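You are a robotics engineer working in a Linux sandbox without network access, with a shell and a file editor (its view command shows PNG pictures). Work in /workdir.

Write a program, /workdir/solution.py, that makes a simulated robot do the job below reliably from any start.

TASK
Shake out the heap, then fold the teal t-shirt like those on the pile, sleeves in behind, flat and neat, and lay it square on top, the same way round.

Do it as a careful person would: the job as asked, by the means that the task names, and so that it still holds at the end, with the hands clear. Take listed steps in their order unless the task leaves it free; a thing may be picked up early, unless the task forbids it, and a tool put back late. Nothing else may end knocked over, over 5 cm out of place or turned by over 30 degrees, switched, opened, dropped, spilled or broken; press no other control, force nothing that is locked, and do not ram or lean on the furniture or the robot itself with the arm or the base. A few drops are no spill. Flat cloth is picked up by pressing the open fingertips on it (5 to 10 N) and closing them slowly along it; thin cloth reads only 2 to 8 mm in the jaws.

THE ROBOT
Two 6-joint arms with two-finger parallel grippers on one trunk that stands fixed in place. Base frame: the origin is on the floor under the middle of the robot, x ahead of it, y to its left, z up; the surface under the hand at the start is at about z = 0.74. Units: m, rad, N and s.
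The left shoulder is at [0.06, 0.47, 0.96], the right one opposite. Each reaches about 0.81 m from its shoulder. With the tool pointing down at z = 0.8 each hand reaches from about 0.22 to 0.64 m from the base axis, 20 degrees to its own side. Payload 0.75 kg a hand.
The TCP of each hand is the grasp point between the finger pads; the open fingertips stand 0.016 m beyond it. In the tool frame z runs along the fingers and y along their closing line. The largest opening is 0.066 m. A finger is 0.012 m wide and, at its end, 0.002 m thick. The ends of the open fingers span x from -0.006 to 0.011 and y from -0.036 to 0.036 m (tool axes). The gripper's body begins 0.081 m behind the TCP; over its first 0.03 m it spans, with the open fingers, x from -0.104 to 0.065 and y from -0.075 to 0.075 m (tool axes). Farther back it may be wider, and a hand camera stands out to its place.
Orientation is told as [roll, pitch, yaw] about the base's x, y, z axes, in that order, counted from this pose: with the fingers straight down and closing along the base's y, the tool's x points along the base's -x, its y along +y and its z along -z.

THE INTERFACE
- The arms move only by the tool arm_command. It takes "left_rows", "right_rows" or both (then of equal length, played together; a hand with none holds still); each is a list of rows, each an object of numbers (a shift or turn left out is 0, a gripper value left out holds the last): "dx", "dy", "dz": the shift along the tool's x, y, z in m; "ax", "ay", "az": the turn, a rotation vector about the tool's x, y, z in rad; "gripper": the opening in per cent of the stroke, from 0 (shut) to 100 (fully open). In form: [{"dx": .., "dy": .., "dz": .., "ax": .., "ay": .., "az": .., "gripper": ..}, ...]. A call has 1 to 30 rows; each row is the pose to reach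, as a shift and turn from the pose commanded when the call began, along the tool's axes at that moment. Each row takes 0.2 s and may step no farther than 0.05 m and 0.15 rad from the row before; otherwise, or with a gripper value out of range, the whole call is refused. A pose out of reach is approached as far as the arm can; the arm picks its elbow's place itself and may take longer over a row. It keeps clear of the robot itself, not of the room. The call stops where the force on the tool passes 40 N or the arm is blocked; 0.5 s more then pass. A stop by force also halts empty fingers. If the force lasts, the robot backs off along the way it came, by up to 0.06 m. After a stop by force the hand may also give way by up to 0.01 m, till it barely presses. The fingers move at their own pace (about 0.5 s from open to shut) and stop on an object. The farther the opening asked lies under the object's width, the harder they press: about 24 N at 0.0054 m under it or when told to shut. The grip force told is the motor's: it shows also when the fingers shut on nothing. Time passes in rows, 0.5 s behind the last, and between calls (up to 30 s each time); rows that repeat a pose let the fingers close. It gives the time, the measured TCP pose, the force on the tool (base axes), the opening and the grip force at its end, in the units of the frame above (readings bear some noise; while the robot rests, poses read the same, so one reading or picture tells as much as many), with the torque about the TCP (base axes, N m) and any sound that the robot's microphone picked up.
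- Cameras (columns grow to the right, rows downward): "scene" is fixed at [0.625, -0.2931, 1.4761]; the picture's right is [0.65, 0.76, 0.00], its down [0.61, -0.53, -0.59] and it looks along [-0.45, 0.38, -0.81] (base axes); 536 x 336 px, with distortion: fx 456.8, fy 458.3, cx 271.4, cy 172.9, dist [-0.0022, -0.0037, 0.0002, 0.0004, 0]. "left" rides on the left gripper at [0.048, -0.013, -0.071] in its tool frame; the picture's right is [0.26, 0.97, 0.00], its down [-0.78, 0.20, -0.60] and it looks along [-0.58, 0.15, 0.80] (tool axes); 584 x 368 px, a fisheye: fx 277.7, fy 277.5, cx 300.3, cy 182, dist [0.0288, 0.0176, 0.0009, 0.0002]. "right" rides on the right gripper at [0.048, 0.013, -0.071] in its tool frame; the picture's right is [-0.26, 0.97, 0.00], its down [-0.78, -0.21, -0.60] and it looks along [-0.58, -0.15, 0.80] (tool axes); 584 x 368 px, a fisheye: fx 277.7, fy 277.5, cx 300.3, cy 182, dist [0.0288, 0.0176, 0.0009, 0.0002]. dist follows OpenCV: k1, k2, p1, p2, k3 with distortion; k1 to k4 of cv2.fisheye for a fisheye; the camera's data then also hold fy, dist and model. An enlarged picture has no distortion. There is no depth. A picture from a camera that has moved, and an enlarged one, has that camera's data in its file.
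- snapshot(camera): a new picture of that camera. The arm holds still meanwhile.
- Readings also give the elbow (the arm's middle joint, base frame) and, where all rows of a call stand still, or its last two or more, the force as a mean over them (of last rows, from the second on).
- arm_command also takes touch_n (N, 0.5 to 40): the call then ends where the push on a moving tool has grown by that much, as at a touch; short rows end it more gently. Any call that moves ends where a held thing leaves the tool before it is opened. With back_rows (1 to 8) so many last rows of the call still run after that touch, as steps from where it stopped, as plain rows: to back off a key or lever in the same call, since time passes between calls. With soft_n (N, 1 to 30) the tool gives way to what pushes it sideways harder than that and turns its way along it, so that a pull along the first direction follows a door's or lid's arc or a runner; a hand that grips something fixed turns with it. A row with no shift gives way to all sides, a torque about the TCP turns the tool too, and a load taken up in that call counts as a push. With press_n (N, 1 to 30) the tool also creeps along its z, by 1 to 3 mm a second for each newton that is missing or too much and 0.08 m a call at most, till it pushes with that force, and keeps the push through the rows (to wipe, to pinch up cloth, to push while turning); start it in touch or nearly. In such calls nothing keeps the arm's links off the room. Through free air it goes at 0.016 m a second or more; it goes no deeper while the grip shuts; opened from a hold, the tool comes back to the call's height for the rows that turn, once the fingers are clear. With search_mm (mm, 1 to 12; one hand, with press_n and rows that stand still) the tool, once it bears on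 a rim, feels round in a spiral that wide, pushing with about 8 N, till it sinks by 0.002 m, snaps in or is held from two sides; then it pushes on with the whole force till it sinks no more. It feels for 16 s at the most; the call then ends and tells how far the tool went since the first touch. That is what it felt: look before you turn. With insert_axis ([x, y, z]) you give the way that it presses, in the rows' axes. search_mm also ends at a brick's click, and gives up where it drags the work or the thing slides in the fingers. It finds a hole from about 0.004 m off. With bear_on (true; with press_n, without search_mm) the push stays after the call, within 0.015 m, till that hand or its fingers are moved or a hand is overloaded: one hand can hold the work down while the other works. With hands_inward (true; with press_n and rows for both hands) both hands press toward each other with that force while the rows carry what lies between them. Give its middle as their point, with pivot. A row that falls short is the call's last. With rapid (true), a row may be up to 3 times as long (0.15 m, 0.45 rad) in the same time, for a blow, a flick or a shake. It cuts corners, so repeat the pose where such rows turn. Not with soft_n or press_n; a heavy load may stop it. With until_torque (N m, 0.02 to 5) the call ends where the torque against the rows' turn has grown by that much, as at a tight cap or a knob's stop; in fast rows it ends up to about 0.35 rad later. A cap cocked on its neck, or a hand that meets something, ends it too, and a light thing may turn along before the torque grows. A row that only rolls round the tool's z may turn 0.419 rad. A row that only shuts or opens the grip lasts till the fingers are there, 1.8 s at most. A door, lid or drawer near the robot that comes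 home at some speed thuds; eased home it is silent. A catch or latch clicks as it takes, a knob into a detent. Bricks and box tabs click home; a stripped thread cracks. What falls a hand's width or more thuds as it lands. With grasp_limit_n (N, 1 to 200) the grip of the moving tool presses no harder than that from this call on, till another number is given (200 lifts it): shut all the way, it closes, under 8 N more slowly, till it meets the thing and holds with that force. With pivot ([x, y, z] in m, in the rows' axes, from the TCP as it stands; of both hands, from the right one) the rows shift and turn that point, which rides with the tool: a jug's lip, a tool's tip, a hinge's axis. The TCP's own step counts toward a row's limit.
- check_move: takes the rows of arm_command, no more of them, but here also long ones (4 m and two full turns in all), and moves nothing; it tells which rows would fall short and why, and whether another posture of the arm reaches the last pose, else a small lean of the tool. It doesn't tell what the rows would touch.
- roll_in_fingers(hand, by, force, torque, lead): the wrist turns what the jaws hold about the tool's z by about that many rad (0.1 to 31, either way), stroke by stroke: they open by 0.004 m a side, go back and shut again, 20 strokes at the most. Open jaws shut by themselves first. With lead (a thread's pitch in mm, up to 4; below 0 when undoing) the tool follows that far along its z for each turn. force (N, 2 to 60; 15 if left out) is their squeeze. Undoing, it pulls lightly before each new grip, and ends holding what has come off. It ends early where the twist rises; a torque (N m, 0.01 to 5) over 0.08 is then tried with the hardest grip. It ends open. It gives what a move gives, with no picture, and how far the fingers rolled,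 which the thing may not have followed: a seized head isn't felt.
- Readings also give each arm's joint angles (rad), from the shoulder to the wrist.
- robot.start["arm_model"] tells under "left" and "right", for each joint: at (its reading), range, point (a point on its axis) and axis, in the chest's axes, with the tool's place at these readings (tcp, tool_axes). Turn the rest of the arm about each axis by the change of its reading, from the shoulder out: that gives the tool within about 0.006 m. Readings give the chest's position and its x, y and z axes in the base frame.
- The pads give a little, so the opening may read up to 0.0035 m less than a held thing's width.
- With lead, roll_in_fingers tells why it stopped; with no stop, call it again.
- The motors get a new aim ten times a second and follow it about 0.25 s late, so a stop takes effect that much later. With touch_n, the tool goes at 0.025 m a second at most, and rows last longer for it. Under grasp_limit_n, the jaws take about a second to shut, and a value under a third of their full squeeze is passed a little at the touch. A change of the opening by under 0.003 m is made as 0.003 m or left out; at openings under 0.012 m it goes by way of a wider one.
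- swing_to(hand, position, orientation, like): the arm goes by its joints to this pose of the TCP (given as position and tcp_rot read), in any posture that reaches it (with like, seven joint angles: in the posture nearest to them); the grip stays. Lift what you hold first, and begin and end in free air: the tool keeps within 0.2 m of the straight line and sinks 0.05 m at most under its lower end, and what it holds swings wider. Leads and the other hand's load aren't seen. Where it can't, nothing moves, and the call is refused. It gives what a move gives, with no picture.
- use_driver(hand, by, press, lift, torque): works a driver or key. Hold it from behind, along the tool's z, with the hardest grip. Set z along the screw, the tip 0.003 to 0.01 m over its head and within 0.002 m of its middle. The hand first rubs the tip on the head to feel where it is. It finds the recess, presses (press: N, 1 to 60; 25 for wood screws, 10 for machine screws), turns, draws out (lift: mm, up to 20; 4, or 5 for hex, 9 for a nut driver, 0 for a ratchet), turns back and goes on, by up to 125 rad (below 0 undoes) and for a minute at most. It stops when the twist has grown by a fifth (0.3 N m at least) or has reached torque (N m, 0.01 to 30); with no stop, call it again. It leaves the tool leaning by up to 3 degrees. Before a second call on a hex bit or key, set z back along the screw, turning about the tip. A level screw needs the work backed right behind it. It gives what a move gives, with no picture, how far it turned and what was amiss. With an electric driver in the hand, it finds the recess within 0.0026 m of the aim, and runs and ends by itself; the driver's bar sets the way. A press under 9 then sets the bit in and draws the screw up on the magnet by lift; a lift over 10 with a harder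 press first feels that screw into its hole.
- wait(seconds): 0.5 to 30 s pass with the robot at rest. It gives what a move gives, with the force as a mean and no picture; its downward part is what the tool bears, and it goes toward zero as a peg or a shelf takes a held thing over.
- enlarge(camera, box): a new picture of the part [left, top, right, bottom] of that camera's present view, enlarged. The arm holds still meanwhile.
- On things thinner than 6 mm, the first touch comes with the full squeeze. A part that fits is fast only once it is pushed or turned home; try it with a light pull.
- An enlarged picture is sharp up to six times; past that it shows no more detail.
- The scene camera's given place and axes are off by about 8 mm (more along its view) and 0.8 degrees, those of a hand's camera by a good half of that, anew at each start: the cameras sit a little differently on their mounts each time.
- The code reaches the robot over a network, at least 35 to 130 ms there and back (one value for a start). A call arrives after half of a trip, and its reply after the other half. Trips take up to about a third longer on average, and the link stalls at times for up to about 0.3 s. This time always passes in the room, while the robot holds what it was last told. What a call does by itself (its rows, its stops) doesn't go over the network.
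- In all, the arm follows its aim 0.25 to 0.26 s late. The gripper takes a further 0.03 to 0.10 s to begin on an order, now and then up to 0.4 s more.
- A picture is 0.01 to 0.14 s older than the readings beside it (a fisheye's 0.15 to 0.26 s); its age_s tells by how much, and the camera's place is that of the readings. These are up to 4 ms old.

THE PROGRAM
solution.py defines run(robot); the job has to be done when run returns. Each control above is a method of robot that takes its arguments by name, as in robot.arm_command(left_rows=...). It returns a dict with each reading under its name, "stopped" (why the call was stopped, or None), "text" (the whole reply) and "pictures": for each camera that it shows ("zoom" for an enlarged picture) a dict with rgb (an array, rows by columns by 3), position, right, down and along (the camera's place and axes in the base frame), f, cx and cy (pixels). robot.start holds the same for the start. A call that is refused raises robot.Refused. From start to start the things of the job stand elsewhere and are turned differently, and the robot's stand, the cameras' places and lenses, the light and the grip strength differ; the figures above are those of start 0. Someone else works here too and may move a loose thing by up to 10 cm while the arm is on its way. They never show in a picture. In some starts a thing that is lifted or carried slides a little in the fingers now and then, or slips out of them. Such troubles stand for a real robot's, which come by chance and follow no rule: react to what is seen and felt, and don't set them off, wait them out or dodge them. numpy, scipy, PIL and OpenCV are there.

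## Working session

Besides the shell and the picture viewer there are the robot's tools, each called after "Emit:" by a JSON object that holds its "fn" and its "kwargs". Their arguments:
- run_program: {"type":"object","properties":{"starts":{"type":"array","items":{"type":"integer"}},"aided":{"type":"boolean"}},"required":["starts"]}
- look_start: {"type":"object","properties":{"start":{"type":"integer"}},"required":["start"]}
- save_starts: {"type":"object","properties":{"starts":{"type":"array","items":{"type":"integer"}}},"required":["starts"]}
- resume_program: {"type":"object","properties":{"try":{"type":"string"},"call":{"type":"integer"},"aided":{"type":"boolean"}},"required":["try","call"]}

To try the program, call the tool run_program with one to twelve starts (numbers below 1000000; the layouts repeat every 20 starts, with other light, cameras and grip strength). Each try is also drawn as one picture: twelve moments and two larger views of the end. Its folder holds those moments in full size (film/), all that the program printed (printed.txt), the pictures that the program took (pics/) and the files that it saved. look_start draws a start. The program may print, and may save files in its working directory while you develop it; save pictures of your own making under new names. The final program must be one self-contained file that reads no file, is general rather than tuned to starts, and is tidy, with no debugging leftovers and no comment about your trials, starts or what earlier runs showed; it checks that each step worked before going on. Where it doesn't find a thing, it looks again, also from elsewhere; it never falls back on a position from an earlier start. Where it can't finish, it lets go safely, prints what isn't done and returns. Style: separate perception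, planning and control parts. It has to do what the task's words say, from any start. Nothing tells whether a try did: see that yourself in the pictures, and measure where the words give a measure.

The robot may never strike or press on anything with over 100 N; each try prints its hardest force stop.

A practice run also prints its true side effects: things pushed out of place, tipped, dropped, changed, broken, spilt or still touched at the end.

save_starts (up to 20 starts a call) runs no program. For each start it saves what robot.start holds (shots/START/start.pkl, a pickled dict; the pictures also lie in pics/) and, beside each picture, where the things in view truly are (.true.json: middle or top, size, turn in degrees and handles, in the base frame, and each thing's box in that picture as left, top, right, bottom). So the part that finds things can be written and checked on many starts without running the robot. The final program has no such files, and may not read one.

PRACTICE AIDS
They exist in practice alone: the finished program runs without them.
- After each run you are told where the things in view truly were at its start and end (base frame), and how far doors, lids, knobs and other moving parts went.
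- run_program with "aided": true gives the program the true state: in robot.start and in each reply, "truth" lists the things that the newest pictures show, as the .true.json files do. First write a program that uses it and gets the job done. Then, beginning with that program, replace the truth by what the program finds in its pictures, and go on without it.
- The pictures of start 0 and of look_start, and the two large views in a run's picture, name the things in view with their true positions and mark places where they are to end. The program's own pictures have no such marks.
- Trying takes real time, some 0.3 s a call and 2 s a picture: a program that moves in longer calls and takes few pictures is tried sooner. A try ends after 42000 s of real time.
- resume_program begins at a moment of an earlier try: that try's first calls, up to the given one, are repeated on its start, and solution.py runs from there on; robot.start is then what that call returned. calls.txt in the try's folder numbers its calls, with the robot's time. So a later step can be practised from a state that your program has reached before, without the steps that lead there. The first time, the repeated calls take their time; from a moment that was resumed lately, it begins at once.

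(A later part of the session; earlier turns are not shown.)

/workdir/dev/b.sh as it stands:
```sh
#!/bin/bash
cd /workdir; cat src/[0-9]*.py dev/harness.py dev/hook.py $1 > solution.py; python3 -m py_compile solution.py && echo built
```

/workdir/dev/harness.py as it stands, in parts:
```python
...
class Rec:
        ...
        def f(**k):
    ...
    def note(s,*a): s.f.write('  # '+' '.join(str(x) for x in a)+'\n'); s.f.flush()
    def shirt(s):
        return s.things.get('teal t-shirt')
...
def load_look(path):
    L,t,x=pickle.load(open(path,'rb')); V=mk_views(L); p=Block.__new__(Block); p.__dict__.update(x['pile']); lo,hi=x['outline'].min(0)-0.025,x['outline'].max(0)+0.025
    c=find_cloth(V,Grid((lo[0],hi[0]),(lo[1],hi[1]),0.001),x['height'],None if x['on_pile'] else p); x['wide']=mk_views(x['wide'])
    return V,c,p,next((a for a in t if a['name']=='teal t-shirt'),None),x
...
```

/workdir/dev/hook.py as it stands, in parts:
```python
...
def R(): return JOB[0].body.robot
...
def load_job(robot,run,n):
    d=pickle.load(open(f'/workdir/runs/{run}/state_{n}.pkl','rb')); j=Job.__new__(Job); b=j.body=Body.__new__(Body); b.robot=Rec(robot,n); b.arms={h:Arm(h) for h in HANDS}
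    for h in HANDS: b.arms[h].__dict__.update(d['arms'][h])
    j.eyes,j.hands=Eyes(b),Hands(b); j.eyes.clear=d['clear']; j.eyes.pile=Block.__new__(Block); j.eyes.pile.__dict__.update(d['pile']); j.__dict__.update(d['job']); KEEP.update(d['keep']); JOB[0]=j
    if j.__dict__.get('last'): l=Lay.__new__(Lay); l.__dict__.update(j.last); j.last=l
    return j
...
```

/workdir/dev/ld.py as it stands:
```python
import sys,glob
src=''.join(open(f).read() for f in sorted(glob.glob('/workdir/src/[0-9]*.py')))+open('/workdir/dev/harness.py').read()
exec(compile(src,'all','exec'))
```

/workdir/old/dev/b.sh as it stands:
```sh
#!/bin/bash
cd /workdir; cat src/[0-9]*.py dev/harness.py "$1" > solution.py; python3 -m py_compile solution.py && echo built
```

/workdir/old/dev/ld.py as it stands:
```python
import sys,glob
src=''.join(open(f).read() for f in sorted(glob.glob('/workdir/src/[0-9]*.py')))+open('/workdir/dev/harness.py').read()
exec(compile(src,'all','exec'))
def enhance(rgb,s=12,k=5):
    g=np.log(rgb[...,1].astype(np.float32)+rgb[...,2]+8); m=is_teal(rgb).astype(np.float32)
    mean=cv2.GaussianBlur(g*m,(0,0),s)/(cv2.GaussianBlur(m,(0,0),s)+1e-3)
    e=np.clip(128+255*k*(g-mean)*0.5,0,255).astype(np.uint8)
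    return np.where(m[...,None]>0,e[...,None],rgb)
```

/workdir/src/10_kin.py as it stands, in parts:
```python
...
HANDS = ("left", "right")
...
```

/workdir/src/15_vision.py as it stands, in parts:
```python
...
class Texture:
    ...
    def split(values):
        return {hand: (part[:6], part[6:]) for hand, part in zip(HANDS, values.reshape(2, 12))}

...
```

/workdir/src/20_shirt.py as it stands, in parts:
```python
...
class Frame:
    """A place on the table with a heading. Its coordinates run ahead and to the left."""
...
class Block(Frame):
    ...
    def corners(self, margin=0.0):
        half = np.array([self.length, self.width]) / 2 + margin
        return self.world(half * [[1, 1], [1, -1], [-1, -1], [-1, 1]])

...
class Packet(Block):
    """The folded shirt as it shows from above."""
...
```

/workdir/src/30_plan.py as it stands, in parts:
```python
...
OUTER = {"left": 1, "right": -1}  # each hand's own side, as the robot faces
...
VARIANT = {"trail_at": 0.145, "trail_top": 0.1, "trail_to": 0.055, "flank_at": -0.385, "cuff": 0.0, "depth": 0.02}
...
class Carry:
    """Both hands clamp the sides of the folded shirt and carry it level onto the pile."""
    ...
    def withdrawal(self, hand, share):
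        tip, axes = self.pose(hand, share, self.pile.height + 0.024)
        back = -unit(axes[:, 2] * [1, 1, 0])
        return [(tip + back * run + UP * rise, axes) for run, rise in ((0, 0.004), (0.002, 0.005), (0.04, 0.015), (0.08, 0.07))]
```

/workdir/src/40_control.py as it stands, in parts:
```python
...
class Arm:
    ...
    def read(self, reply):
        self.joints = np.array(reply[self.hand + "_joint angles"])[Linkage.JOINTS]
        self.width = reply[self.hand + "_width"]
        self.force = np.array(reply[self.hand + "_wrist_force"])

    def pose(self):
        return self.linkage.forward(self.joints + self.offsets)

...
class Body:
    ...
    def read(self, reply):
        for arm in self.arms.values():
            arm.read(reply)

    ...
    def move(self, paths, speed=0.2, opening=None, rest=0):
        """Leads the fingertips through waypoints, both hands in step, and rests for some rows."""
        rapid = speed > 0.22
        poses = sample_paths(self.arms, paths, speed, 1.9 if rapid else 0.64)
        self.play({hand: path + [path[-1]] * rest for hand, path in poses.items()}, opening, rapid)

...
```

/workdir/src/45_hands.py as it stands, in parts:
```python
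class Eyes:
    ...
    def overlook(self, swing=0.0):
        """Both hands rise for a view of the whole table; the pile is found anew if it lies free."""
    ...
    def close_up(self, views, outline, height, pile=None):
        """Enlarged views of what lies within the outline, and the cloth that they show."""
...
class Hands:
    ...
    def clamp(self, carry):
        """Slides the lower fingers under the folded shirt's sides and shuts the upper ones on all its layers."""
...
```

View /workdir/m.png

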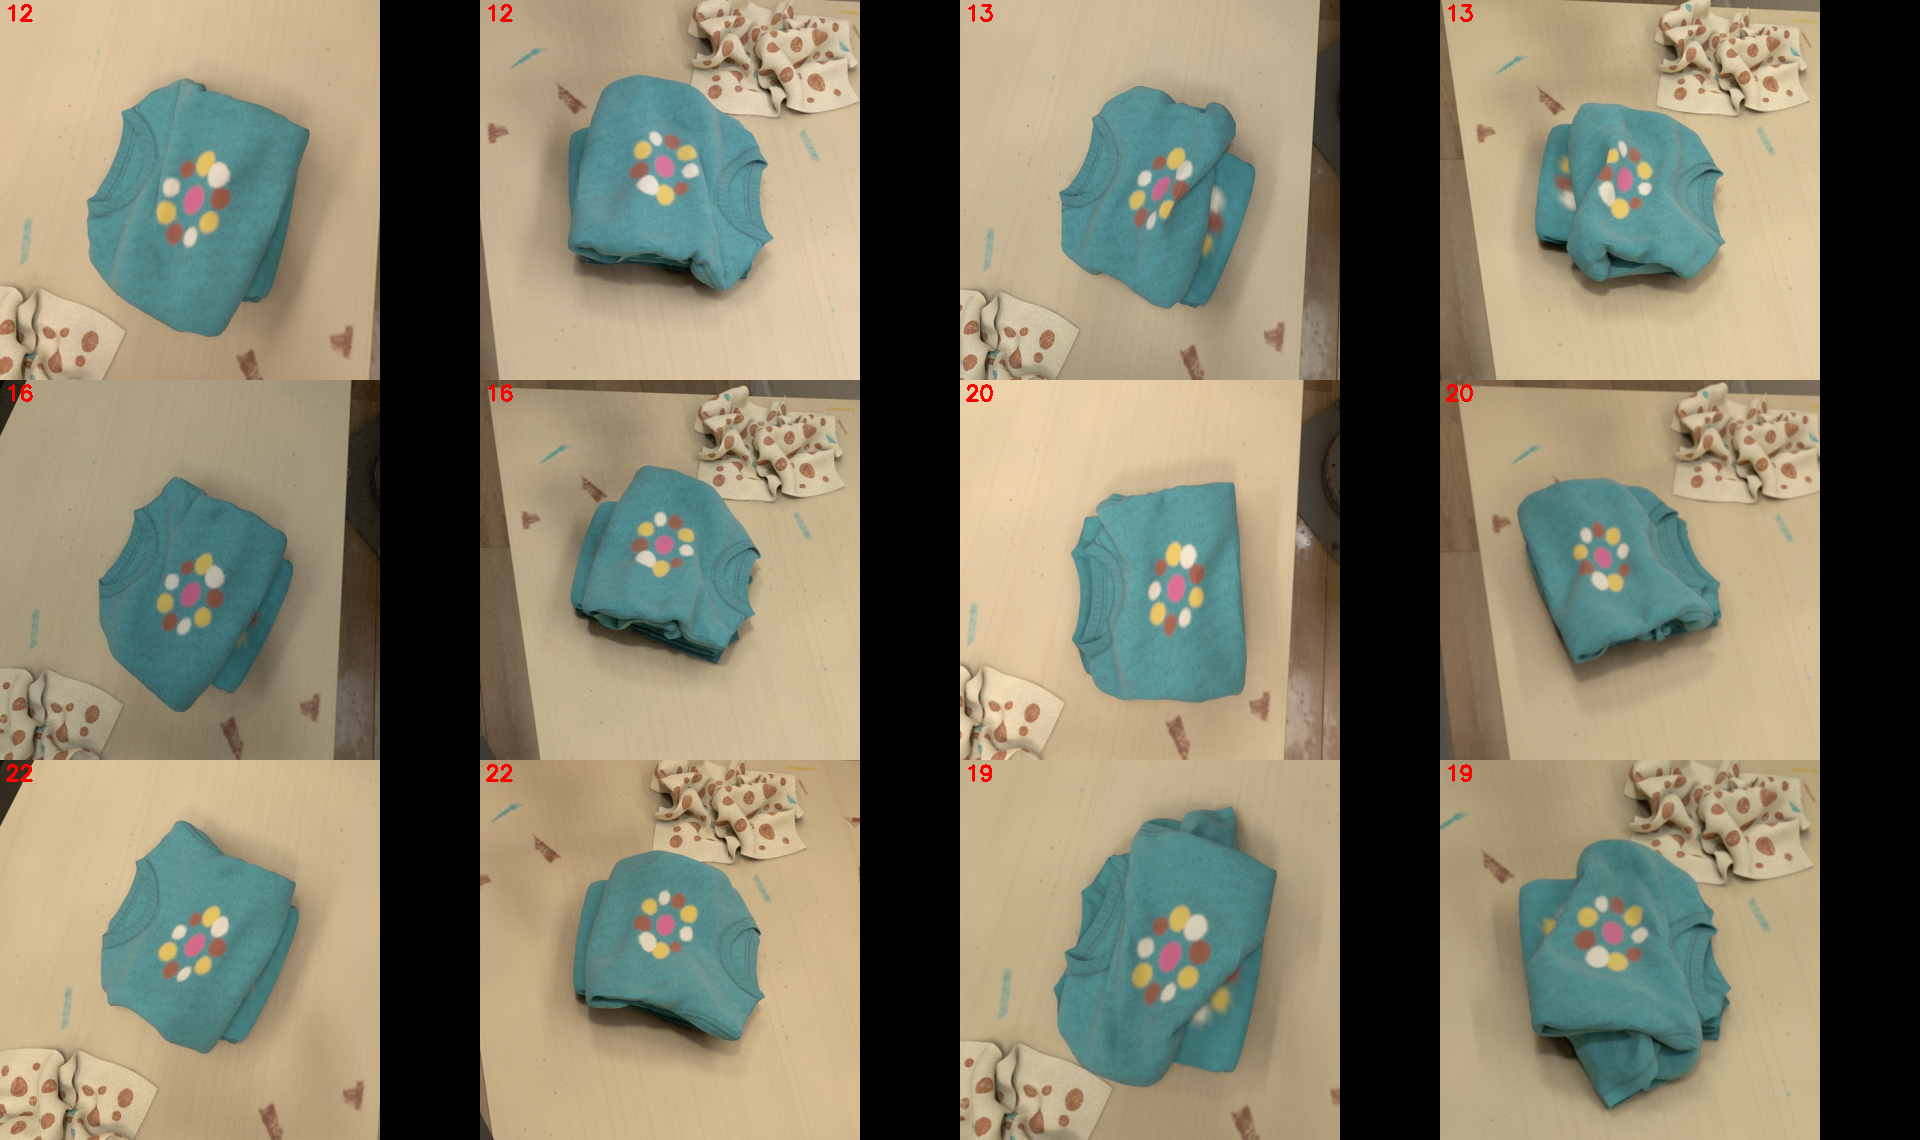

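```bash
cd /workdir && BOX=0.33 python3 dev/sheet.py 0.48 6 runs/036_start14/views_{127,144,182,200,228,245}.pkl runs/036_start18/views_{074,091,121,139,167,184,215,233}.pkl runs/036_start21/views_{074,090,128,145,185,202}.pkl  runs/036_start13/views_{072,089,133,150}.pkl; grep -B6 -A3 TROUBLE runs/036_start{13,20,21}/log.txt | cut -c1-330
```

```text
24 (1268, 1902, 3)
runs/036_start13/log.txt-  # pinched [([0.486, 0.08, 0.742], [0.4, 0.5, 8.5], 0.0042), ([0.32, -0.109, 0.741], [2.1, 0.8, 6.3], 0.0051)]
runs/036_start13/log.txt-94 arm_command t=160.5 real=36 rapid=True | l n=9 [0.3615, 0.049, 1.2106] F=[-0.4, -0.7, -2.0] w=0.0029 | r n=9 [0.4835, -0.1655, 1.215] F=[0.9, 0.5, -0.4] w=0.0029 
runs/036_start13/log.txt-95 arm_command t=161.5 real=10  | l n=2 [0.3576, 0.0547, 1.2142] F=[2.7, -3.8, 2.2] w=0.0029 | r n=2 [0.4841, -0.1681, 1.2167] F=[-0.2, 0.5, -1.6] w=0.0029 
runs/036_start13/log.txt-96 arm_command t=163.7 real=21 touch_n=4 STOP=stopped in row 4 (right hand): the force on the tool changed by as much as was asked; the commanded pose now lies on the row's line, as far along as the tool got | l n=4 [0.3418, 0.0774, 1.2164] F=[-2.0, 2.4, -2.7] w=0.0013 | r n=4 [0.4912, -0.1837, 1.225] F=
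runs/036_start13/log.txt-97 arm_command t=165.9 real=21 rapid=True | l n=8 [0.3437, 0.0697, 1.2116] F=[-2.1, 2.6, -2.9] w=0.0 | r n=8 [0.4935, -0.1794, 1.2121] F=[-4.0, -1.8, -4.7] w=0.0029 
runs/036_start13/log.txt-98 arm_command t=169.9 real=57 rapid=True | l n=16 [0.2589, 0.0386, 0.7848] F=[0.9, -2.4, -1.6] w=0.0 | r n=16 [0.5359, 0.0127, 0.7938] F=[-1.0, -1.3, 0.4] w=0.0029 
runs/036_start13/log.txt:  # TROUBLE <run_path>.Trouble: the cloth is not in the fingers
runs/036_start13/log.txt-99 arm_command t=171.0 real=12  | l n=1 [0.2575, 0.0406, 0.7845] F=[0.2, -2.1, -1.4] w=0.04 | r n=1 [0.5363, 0.0137, 0.7888] F=[2.7, 3.0, 0.2] w=0.04 
runs/036_start13/log.txt-100 arm_command t=172.3 real=9  | l n=3 [0.2587, 0.0398, 0.866] F=[1.2, -0.2, -1.7] w=0.04 | r n=3 [0.5368, 0.0136, 0.8604] F=[2.2, 2.3, -1.9] w=0.04 
runs/036_start13/log.txt-101 arm_command t=175.0 real=2 rapid=True | l n=10 [0.2849, 0.205, 1.4041] F=[0.2, -1.0, -1.9] w=0.0659 | r n=10 [0.2451, -0.2142, 1.3864] F=[0.8, -0.1, 3.9] w=0.0659 
--
runs/036_start20/log.txt-  # STROKE ('right', [0.386, -0.211], [0.419, -0.307], 0.035) ('left', [0.352, -0.002], [0.32, 0.127], 0.035)
runs/036_start20/log.txt-154 arm_command t=235.8 real=1 rapid=True | l n=7 [0.3582, 0.0024, 0.8172] F=[-1.4, 1.2, 0.2] w=0.033 | r n=7 [0.3987, -0.2271, 0.8158] F=[0.2, 0.1, 0.0] w=0.033 
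runs/036_start20/log.txt-155 arm_command t=236.9 real=10  | l n=3 [0.361, 0.0008, 0.758] F=[-2.1, 1.8, 4.5] w=0.0328 | r n=3 [0.3975, -0.2288, 0.7579] F=[-1.6, -0.1, 7.5] w=0.033 
runs/036_start20/log.txt-156 arm_command t=237.9 real=21 grasp_limit_n=25 | l n=1 [0.3618, 0.0002, 0.7582] F=[-2.3, 1.4, 5.8] w=0.002 | r n=1 [0.3975, -0.2267, 0.7578] F=[-0.5, 1.5, 7.2] w=0.0008 
runs/036_start20/log.txt-  # pinched [([0.401, -0.222, 0.742], [-0.5, 1.5, 7.2], 0.0008), ([0.365, 0.003, 0.744], [-2.3, 1.4, 5.8], 0.002)]
runs/036_start20/log.txt-157 arm_command t=239.8 real=55  | l n=7 [0.33, 0.1317, 0.7734] F=[1.6, -2.7, -1.1] w=0.0018 | r n=7 [0.4242, -0.3235, 0.7733] F=[0.3, 0.3, 0.5] w=0.0005 
runs/036_start20/log.txt:  # TROUBLE <run_path>.Trouble: the cloth is not in the fingers
runs/036_start20/log.txt-158 arm_command t=240.8 real=16  | l n=1 [0.3293, 0.1335, 0.7736] F=[0.4, -0.7, -1.8] w=0.0398 | r n=1 [0.424, -0.3231, 0.773] F=[0.8, 0.0, 0.9] w=0.0395 
runs/036_start20/log.txt-159 arm_command t=241.9 real=3  | l n=3 [0.3293, 0.1326, 0.8521] F=[-1.0, 0.6, -1.7] w=0.0398 | r n=3 [0.425, -0.3225, 0.8515] F=[0.4, -0.2, -1.2] w=0.0395 
runs/036_start20/log.txt-160 arm_command t=244.3 real=1 rapid=True | l n=9 [0.2785, 0.2046, 1.4074] F=[-0.1, 0.6, -1.8] w=0.0658 | r n=9 [0.2539, -0.213, 1.3835] F=[-0.8, 1.0, -3.4] w=0.0655 
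--
runs/036_start21/log.txt-  # pinched [([0.316, -0.133, 0.746], [-1.3, 2.5, 5.5], 0.0042), ([0.461, -0.319, 0.742], [-2.6, 0.6, 12.7], 0.0024)]
runs/036_start21/log.txt-207 arm_command t=328.9 real=22 rapid=True | l n=9 [0.3572, 0.0494, 1.2118] F=[2.4, -3.5, 1.9] w=0.004 | r n=9 [0.4854, -0.1746, 1.2117] F=[1.2, 1.2, -0.4] w=0.0023 
runs/036_start21/log.txt-208 arm_command t=329.8 real=8  | l n=2 [0.3535, 0.055, 1.2144] F=[2.9, -3.5, 2.5] w=0.004 | r n=2 [0.4883, -0.1788, 1.2164] F=[3.6, 2.5, 2.9] w=0.0023 
runs/036_start21/log.txt-209 arm_command t=331.7 real=19 touch_n=4 STOP=stopped in row 3 (right hand): the force on the tool changed by as much as was asked; the commanded pose now lies on the row's line, as far along as the tool got | l n=4 [0.3414, 0.0716, 1.215] F=[-0.9, 0.6, -3.4] w=0.0039 | r n=4 [0.4887, -0.1785, 1.2159] F
runs/036_start21/log.txt-210 arm_command t=333.9 real=16 rapid=True | l n=8 [0.3438, 0.0677, 1.21] F=[-1.5, 1.9, -3.2] w=0.0039 | r n=8 [0.4927, -0.1774, 1.205] F=[-5.1, -0.1, -3.1] w=0.0024 
runs/036_start21/log.txt-211 arm_command t=336.4 real=24 rapid=True | l n=17 [0.2507, -0.2548, 1.1221] F=[0.2, 3.2, -1.1] w=0.004 | r n=17 [0.5015, -0.3164, 1.1182] F=[-3.0, -0.2, -2.2] w=0.0024 left hand out of reach, approached as far as the arm can: row 8 (row 8: the arm is stretched; short by 0.023 m and 0.035 rad)
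runs/036_start21/log.txt:  # TROUBLE <run_path>.Trouble: an arm was stopped on its way
runs/036_start21/log.txt-212 arm_command t=339.7 real=21  | l n=9 [0.3284, -0.0848, 0.8528] F=[1.8, -1.3, 0.8] w=0.0041 | r n=9 [0.5706, -0.1406, 0.8528] F=[-7.1, -4.5, 0.0] w=0.0024 
runs/036_start21/log.txt-213 arm_command t=340.6 real=6  | l n=1 [0.3251, -0.0855, 0.8516] F=[0.7, -0.5, 1.0] w=0.0401 | r n=1 [0.572, -0.1413, 0.8519] F=[-4.7, -3.9, -0.5] w=0.0404 
runs/036_start21/log.txt-214 arm_command t=341.8 real=5  | l n=3 [0.3148, -0.0894, 0.9296] F=[1.7, -1.7, -1.2] w=0.0401 | r n=3 [0.5702, -0.1439, 0.9282] F=[5.8, 3.1, 1.4] w=0.0404 
```

View /workdir/m.png

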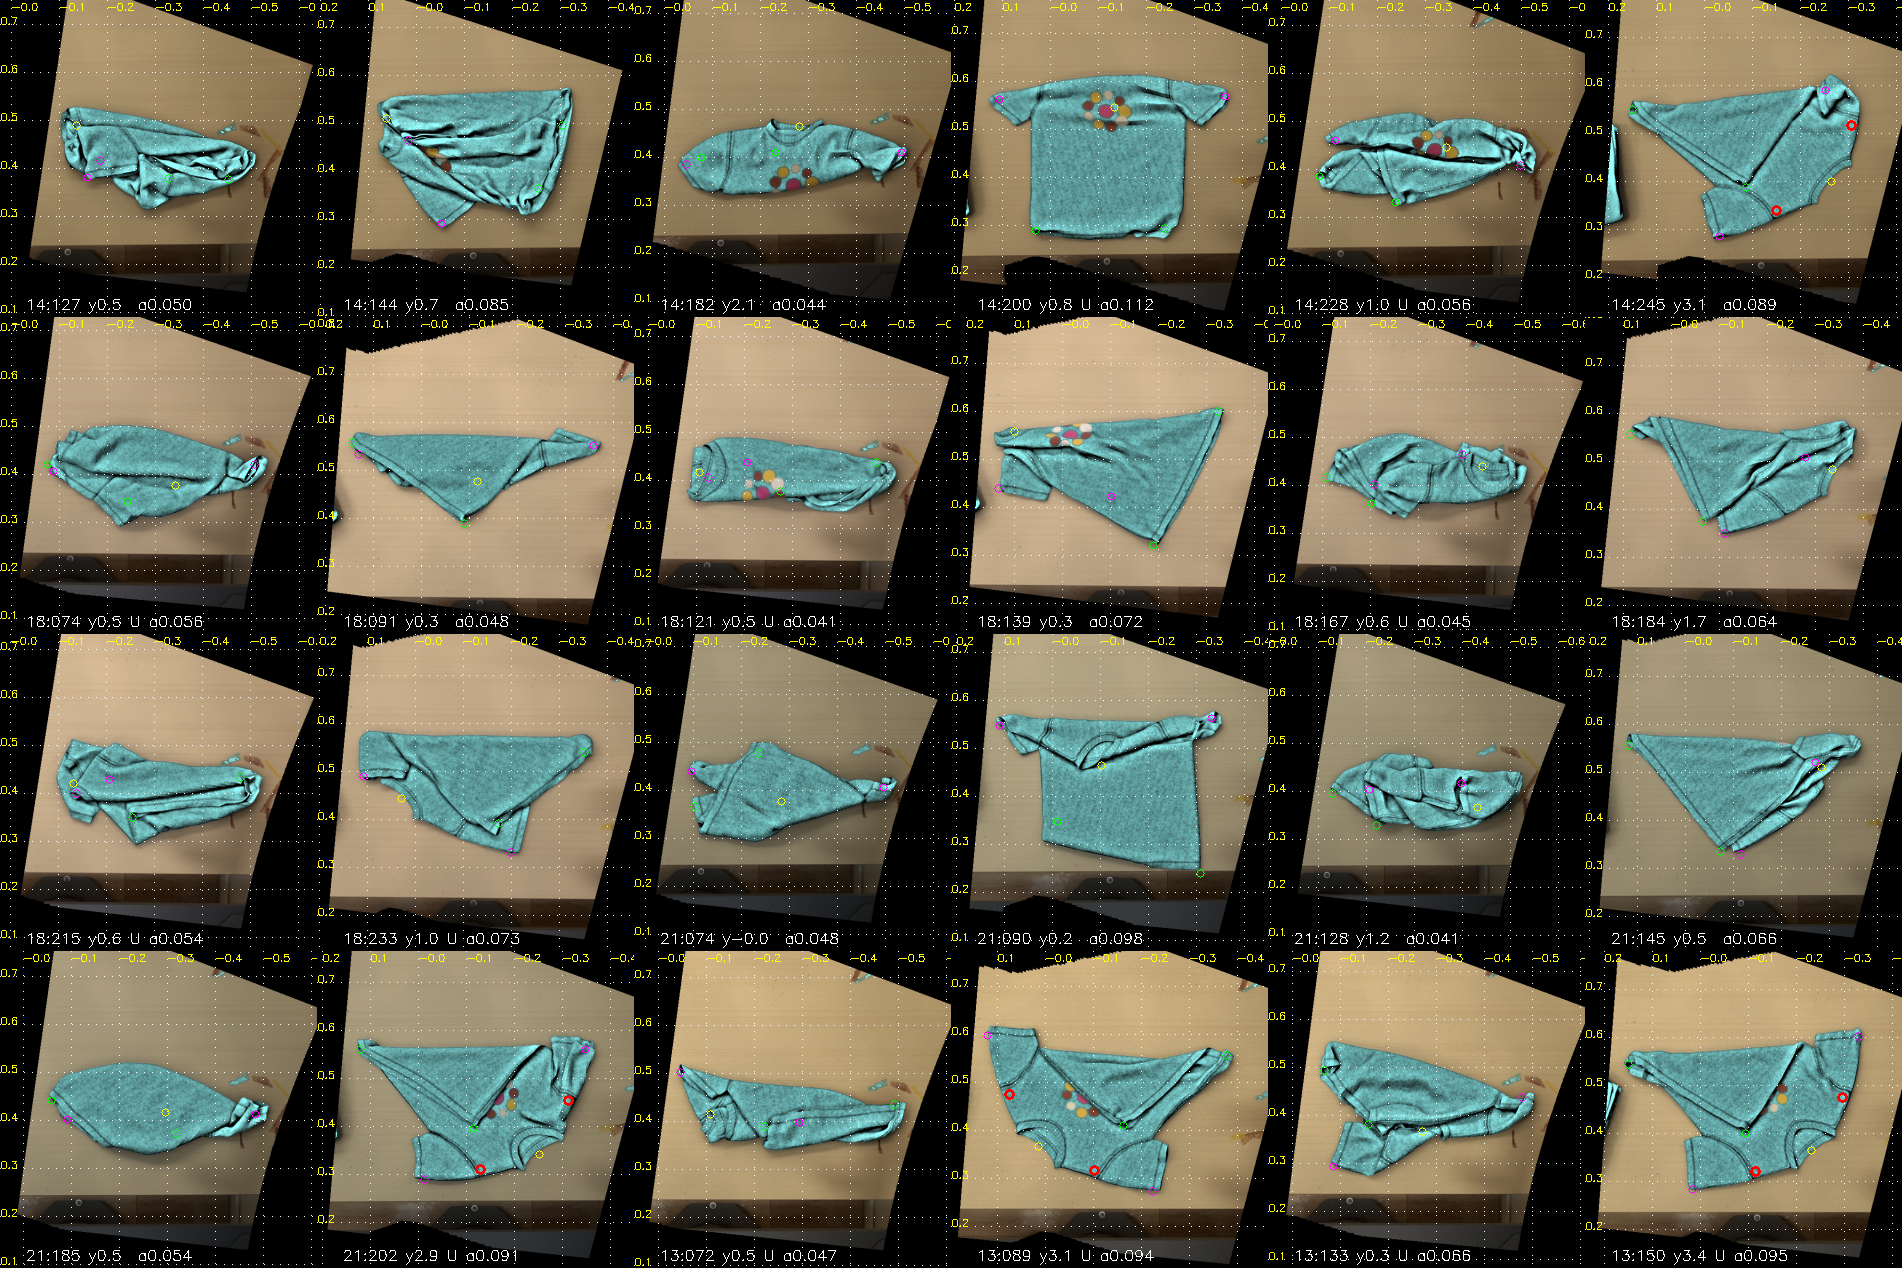

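```bash
cd /workdir && grep -hE '# (LAY|span)' runs/036_start*/log.txt runs/035_start*/log.txt | awk '$2=="LAY"{h=$3; line=$0} $2=="span"{print h,$3}' | sort | awk '{a[$1]=a[$1]" "$2} END{for(k in a)print k,a[k]}'; grep -E '# SHIRT' runs/036_start17/log.txt | cut -c1-250 | tail -7; BOX=0.3 python3 dev/sheet.py 0.53 6 runs/036_start17/views_{143,155,167,181,199,211,223,236,254,266,278,292}.pkl runs/036_start22/views_{137,148,160,174,195,206}.pkl runs/036_start16/views_{144,156,167,181,200,212}.pkl
```

```text
shoulders  0.24 0.242 0.242 0.244 0.244 0.245 0.246 0.247 0.247 0.249 0.25 0.251 0.251 0.253 0.253 0.254 0.254 0.254 0.256 0.256 0.256 0.257 0.257 0.258 0.258 0.258 0.261 0.261 0.261 0.262 0.266 0.267 0.268 0.269 0.27 0.272 0.276 0.277 0.279 0.327
hem  0.222 0.231 0.243 0.25 0.251 0.253 0.257 0.261 0.268 0.268 0.27 0.271 0.271 0.276 0.279 0.286 0.29 0.295 0.295 0.297 0.308 0.309 0.312 0.312
ends  0.395 0.431 0.436 0.438 0.442 0.463 0.464 0.472 0.482 0.486 0.49 0.497 0.499 0.499 0.501 0.502 0.503 0.505 0.508 0.513 0.513 0.514 0.514 0.515 0.515 0.518 0.522 0.526 0.529 0.53 0.531 0.537 0.537 0.543 0.547 0.551
  # SHIRT flat True hem True yoke True up False smooth True sleeves [0.273, 0.419] score 3.23 [0.678, 0.909, 0.866, -0.024, 0.824, -0.021] [0.241, -0.03] met [1.0, 1.0, 1.0] 0.74 0.29 [0.239, -0.033, -3.1]
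  # SHIRT flat True hem True yoke True up False smooth False sleeves [0.989, 0.877] score 3.19 [0.629, 0.825, 0.812, -0.018, 0.948, -0.002] [0.255, -0.024] met [0.267, 1.0, 1.0] 0.77 0.294 [0.231, -0.031, -3.091]
  # SHIRT flat True hem True yoke True up False smooth True sleeves [0.585, 0.334] score 3.54 [0.719, 0.959, 0.925, -0.01, 0.958, -0.006] [0.249, -0.022] met [1.0, 0.976, 1.0] 0.93 0.282 [0.247, -0.027, -3.109]
  # SHIRT flat True hem True yoke True up False smooth False sleeves [0.781, 0.905] score 2.92 [0.3, 0.98, 0.83, -0.023, 0.842, -0.014] [0.261, -0.031] met [0.067, 1.0, 1.0] 0.83 0.286 [0.229, -0.041, -3.105]
  # SHIRT flat True hem True yoke True up False smooth True sleeves [0.775, 0.447] score 3.25 [0.436, 0.998, 0.856, -0.018, 0.984, -0.004] [0.239, -0.003] met [1.0, 0.976, 1.0] 0.81 0.28 [0.239, -0.009, -3.137]
  # SHIRT flat True hem True yoke True up False smooth False sleeves [0.703, 0.446] score 2.82 [0.592, 0.996, 0.67, -0.006, 0.573, -0.004] [0.264, 0.002] met [1.0, 0.833, 0.0] 0.53 0.288 [0.26, 0.002, 3.101]
  # SHIRT flat True hem True yoke True up False smooth True sleeves [0.774, 0.825] score 3.16 [0.541, 1.0, 0.856, -0.065, 0.84, -0.009] [0.238, -0.017] met [1.0, 1.0, 1.0] 0.74 0.294 [0.229, -0.018, -3.13]
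24 (1272, 1908, 3)
```

View /workdir/m.png

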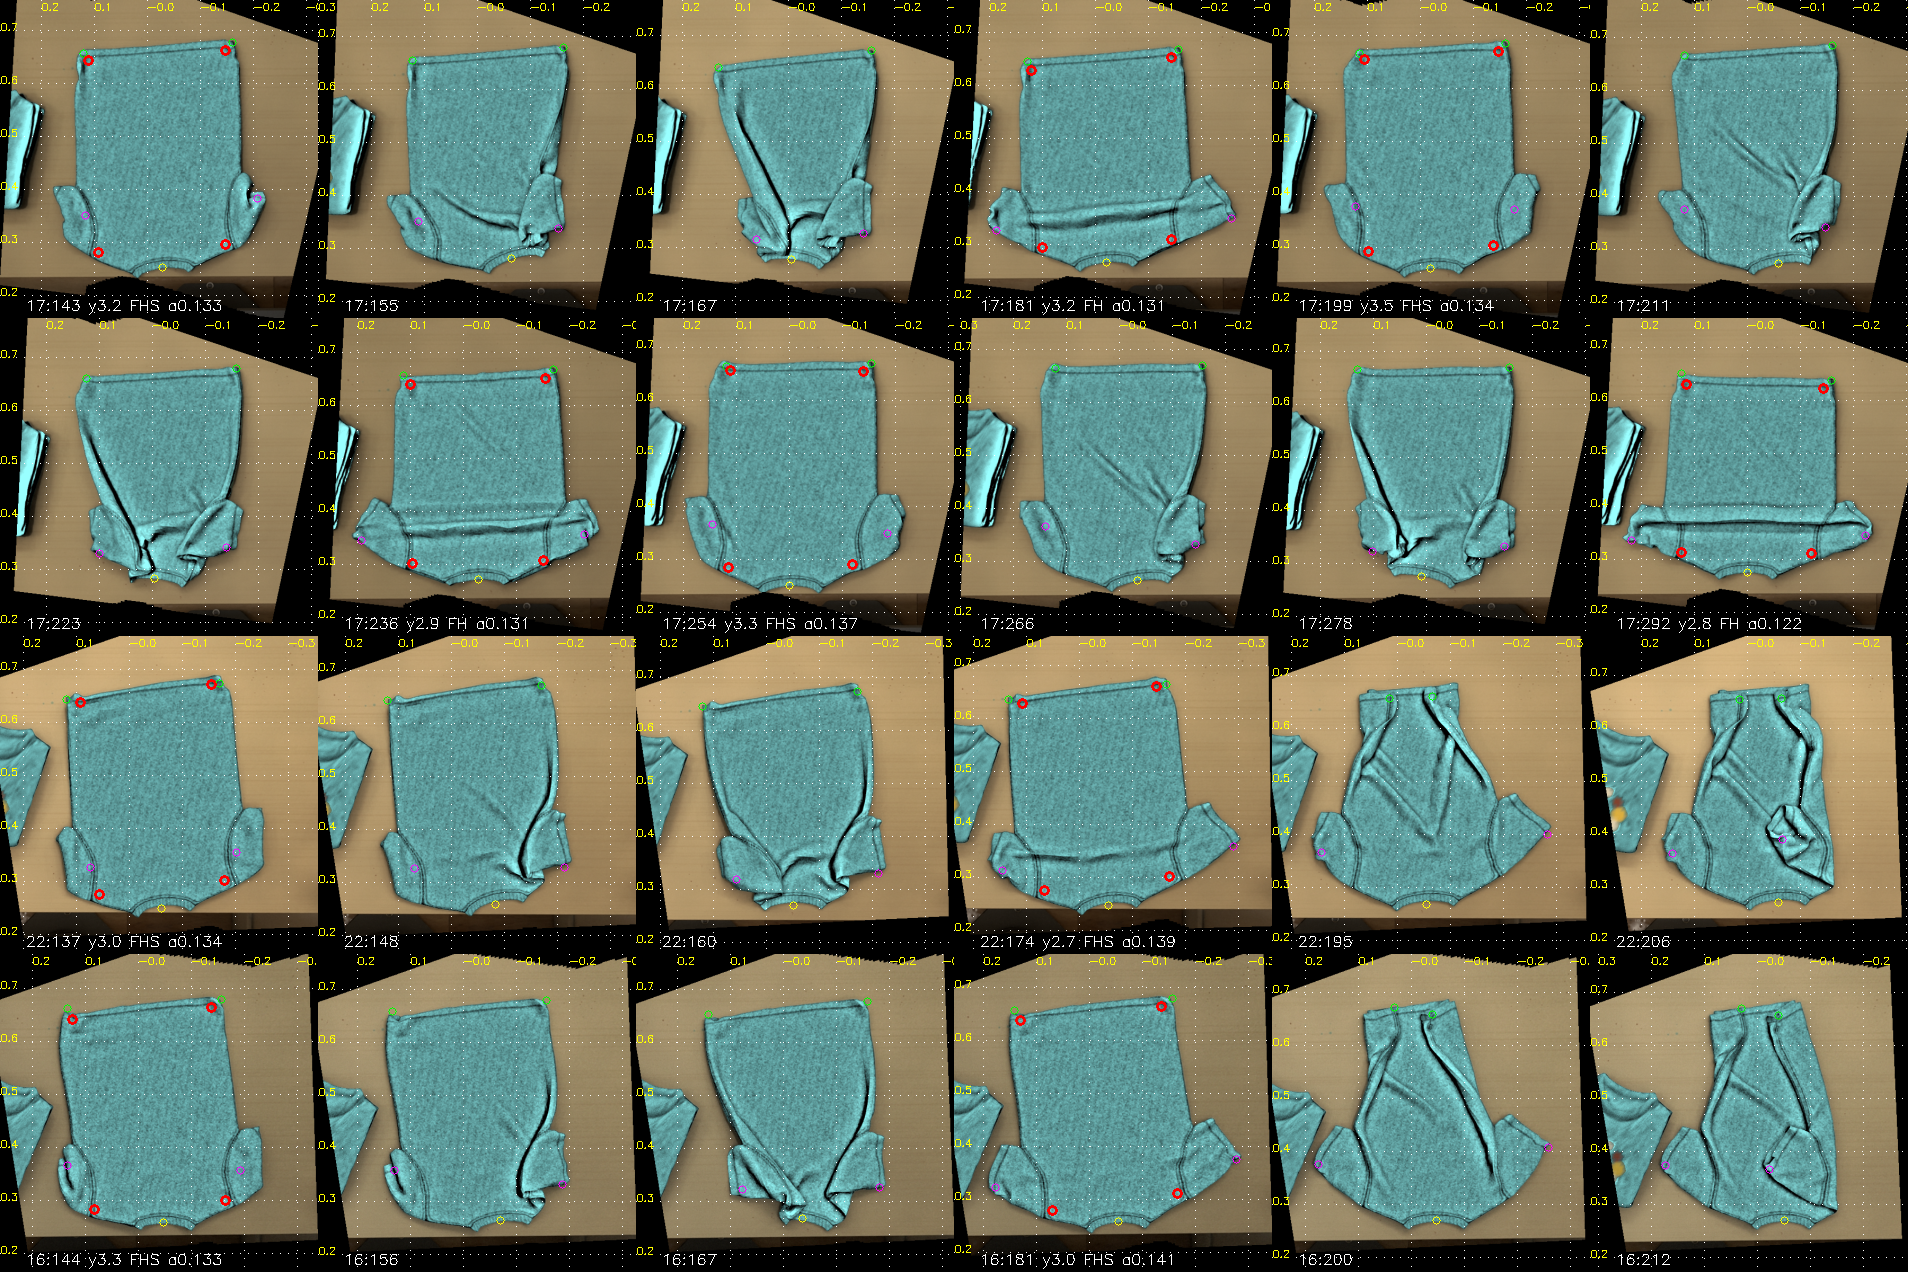

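```bash
cd /workdir && cat > dev/e37.py <<'EOF'
import glob
SRC=('036_start22',240)
P=dict(inward=0.018,high=0.08,touch=0.055,low=0.02,depth=0.024)
exec(open('/workdir/dev/p37.py').read())
def shot(tag):
    r=R()
    o=r.enlarge(camera='scene',box=[60,100,400,336]); cv2.imwrite(f'x_{r.n}_{tag}_s.png',o['pictures']['zoom']['rgb'][...,::-1])
    for h in HANDS: cv2.imwrite(f'x_{r.n}_{tag}_{h[0]}.png',r.snapshot(camera=h)['pictures'][h]['rgb'][...,::-1])
    t=r.shirt(); r.note(tag,t.get('top_z'),t.get('centre'),t.get('corners'),t.get('neck'))
def tpose(c,hand,share,height,inward=0.0,tilt=None):
    tip,axes=c.pose(hand,share,height,tilt); f=Frame((0,0),c.packet.angle+share*c.turn)
    return tip-np.append(f.axes[1],0)*OUTER[hand]*inward,axes
def run(robot):
    j=load_job(robot,*SRC); r=R(); V,cl,p,t,x=load_look(f'/workdir/runs/{SRC[0]}/views_{SRC[1]}.pkl')
    VARIANT['depth']=P['depth']
    pk=Packet(cl,np.array([1,0.])); pile=j.eyes.pile; c=Carry(pk,pile); b=j.body; top=pile.height
    j.hands.clamp(c); shot('a')
    experiment(j,c,b,top)
    views=j.eyes.overlook(); Packet(j.eyes.close_up(views,pile.corners(0.04),pile.height+0.022)[1],pile.axes[0]); shot('z')
    r.note('END',r.clock,list(r.things.values()))
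EOF
cat > dev/p37.py <<'EOF'
def experiment(j,c,b,top):
    w=P['inward']
    b.move({h:[tpose(c,h,0,0.035,0.7*w,c.first_tilt[h]),tpose(c,h,0.03,top+P['high']-0.01,w,0.8)] for h in HANDS},0.12,rest=1); shot('b')
    b.move({h:[tpose(c,h,s*c.share,top+P['high'],w,0.8 if h=='left' else None) for s in (0.25,0.6,1.0)] for h in HANDS},0.12,rest=1); shot('c')
    b.move({h:[tpose(c,h,c.share,top+P['touch'],w),tpose(c,h,c.share,top+0.6*P['touch']+0.4*P['low'],0.5*w),tpose(c,h,c.share,top+P['low'],0.002)] for h in HANDS},0.08,rest=1); shot('d')
    b.move({h:c.withdrawal(h,1.0) for h in HANDS},0.08,{h:0.04 for h in HANDS})
EOF
cat > dev/xs.py <<'EOF'
# usage: xs.py run : sheet of an experiment's pictures
import cv2,glob,sys,numpy as np
d='/workdir/runs/'+sys.argv[1]; rows=[]
def fit(f,w=480,h=330):
    im=cv2.imread(f); k=min(w/im.shape[1],h/im.shape[0]); im=cv2.resize(im,None,fx=k,fy=k,interpolation=cv2.INTER_AREA); im=(255*(im/255.)**0.7).astype(np.uint8)
    t=np.zeros((h,w,3),np.uint8); t[:im.shape[0],:im.shape[1]]=im; cv2.putText(t,f.split('/')[-1][:-4],(5,20),0,0.6,(0,0,255),2); return t
tags=sorted({f.split('_')[-2] for f in glob.glob(d+'/x_*_s.png')})
I=[fit(glob.glob(f'{d}/x_*_{t}_{k}.png')[0]) for k in (sys.argv[2] if len(sys.argv)>2 else 'slr') for t in tags if t!='z' and t!='a']
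I+=[fit(glob.glob(f'{d}/x_*_z_s.png')[0])]+[fit(f) for f in sorted(glob.glob(d+'/pics/*_zoom.png'),key=lambda f:int(f.split('/')[-1].split('_')[0])) if cv2.imread(f) is not None and 'scene' not in open(f[:-3]+'json').read()][-3:-1]
n=max(3,len(tags)-2)
while len(I)%n: I.append(I[0]*0)
cv2.imwrite('/workdir/m.png',np.vstack([np.hstack(I[i:i+n]) for i in range(0,len(I),n)]))
EOF
dev/b.sh dev/e37.py; grep -n '^24[01] ' runs/036_start22/calls.txt | cut -c1-150; ls runs/036_start22/state_24*
```

```text
built
240:240 346.9 s enlarge
241:241 349.2 s arm_command
runs/036_start22/state_240.pkl
```

Emit:
{"fn": "resume_program", "kwargs": {"try": "036_start22", "call": 240, "aided": true}}

```text
start 22: the program ran to its end; ended at 368 s after 27 calls; force stops 0; side effects: none; picture: runs/037_start22/film.png
truly, at the start (base frame, m): teal t-shirt middle [0.455, -0.054, 0.771], its own corners (two of the hem, then the upper outer ends) [[0.464, -0.014, 0.741], [0.483, -0.064, 0.742], [0.467, -0.174, 0.741], [0.399, -0.017, 0.741]], the middle of its top edge [0.455, -0.078, 0.783], 20% lying open; folded teal t-shirt middle [0.479, 0.263, 0.771], turned -107.0 degrees; folded teal t-shirt middle [0.489, 0.264, 0.75], turned -109.0 degrees
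truly, at the end (base frame, m): teal t-shirt middle [0.474, 0.266, 0.799], its own corners (two of the hem, then the upper outer ends) [[0.531, 0.302, 0.793], [0.498, 0.239, 0.797], [0.462, 0.217, 0.79], [0.533, 0.3, 0.802]], the middle of its top edge [0.573, 0.249, 0.783], 29% lying open
```

```bash
cd /workdir; grep '#' runs/037_start22/log.txt | cut -c1-250; python3 dev/xs.py 037_start22
```

```text
  # PACKET [0.561, -0.039, 8.695, 0.235, 0.197] fill 0.983 out 0.017 print 0.001 overhang 0.321
  # CLAMP packet [0.561, -0.039, 8.695, 0.235, 0.197] share 1.0 [1.5, 0.66, 1.0] [[0.006, 0.098], [-0.045, -0.108]]
  # clamped 0.024 [0.0094, 0.0055]
  # a 0.784 [0.544, -0.041, 0.753] [[0.433, 0.053, 0.757], [0.48, -0.167, 0.75], [0.667, -0.116, 0.764], [0.648, 0.065, 0.752]] [0.667, -0.017, 0.746]
  # b 0.873 [0.538, -0.033, 0.822] [[0.466, 0.069, 0.794], [0.477, -0.154, 0.835], [0.613, -0.116, 0.757], [0.626, 0.071, 0.802]] [0.623, 0.001, 0.768]
  # c 0.885 [0.474, 0.266, 0.835] [[0.373, 0.183, 0.853], [0.516, 0.138, 0.78], [0.595, 0.323, 0.815], [0.442, 0.383, 0.803]] [0.572, 0.25, 0.788]
  # d 0.831 [0.474, 0.265, 0.797] [[0.365, 0.176, 0.796], [0.523, 0.135, 0.779], [0.603, 0.322, 0.783], [0.442, 0.393, 0.792]] [0.573, 0.249, 0.783]
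  # LOOK 264 area 0.0419 pile [0.485, 0.264, -17.023, 0.21, 0.172, 0.032] truth [0.29, 0.831, [0.573, 0.249, 0.783]] [([0.479, 0.263], -107.0), ([0.489, 0.264], -109.0)] rss 166
  # PACKET [0.488, 0.263, -19.803, 0.214, 0.21] fill 0.931 out 0.012 print 0.011 overhang 0.024
  # z 0.831 [0.474, 0.266, 0.799] [[0.363, 0.179, 0.798], [0.524, 0.135, 0.779], [0.608, 0.318, 0.785], [0.442, 0.394, 0.788]] [0.573, 0.249, 0.783]
  # END 366.9 [{'name': 'teal t-shirt', 'centre': [0.474, 0.266, 0.799], 'corners': [[0.363, 0.179, 0.798], [0.524, 0.135, 0.779], [0.608, 0.318, 0.785], [0.442, 0.394, 0.788]], 'top_z': 0.831, 'own_corners': [[0.531, 0.302, 0.793], [0.498, 0.239, 0.
```

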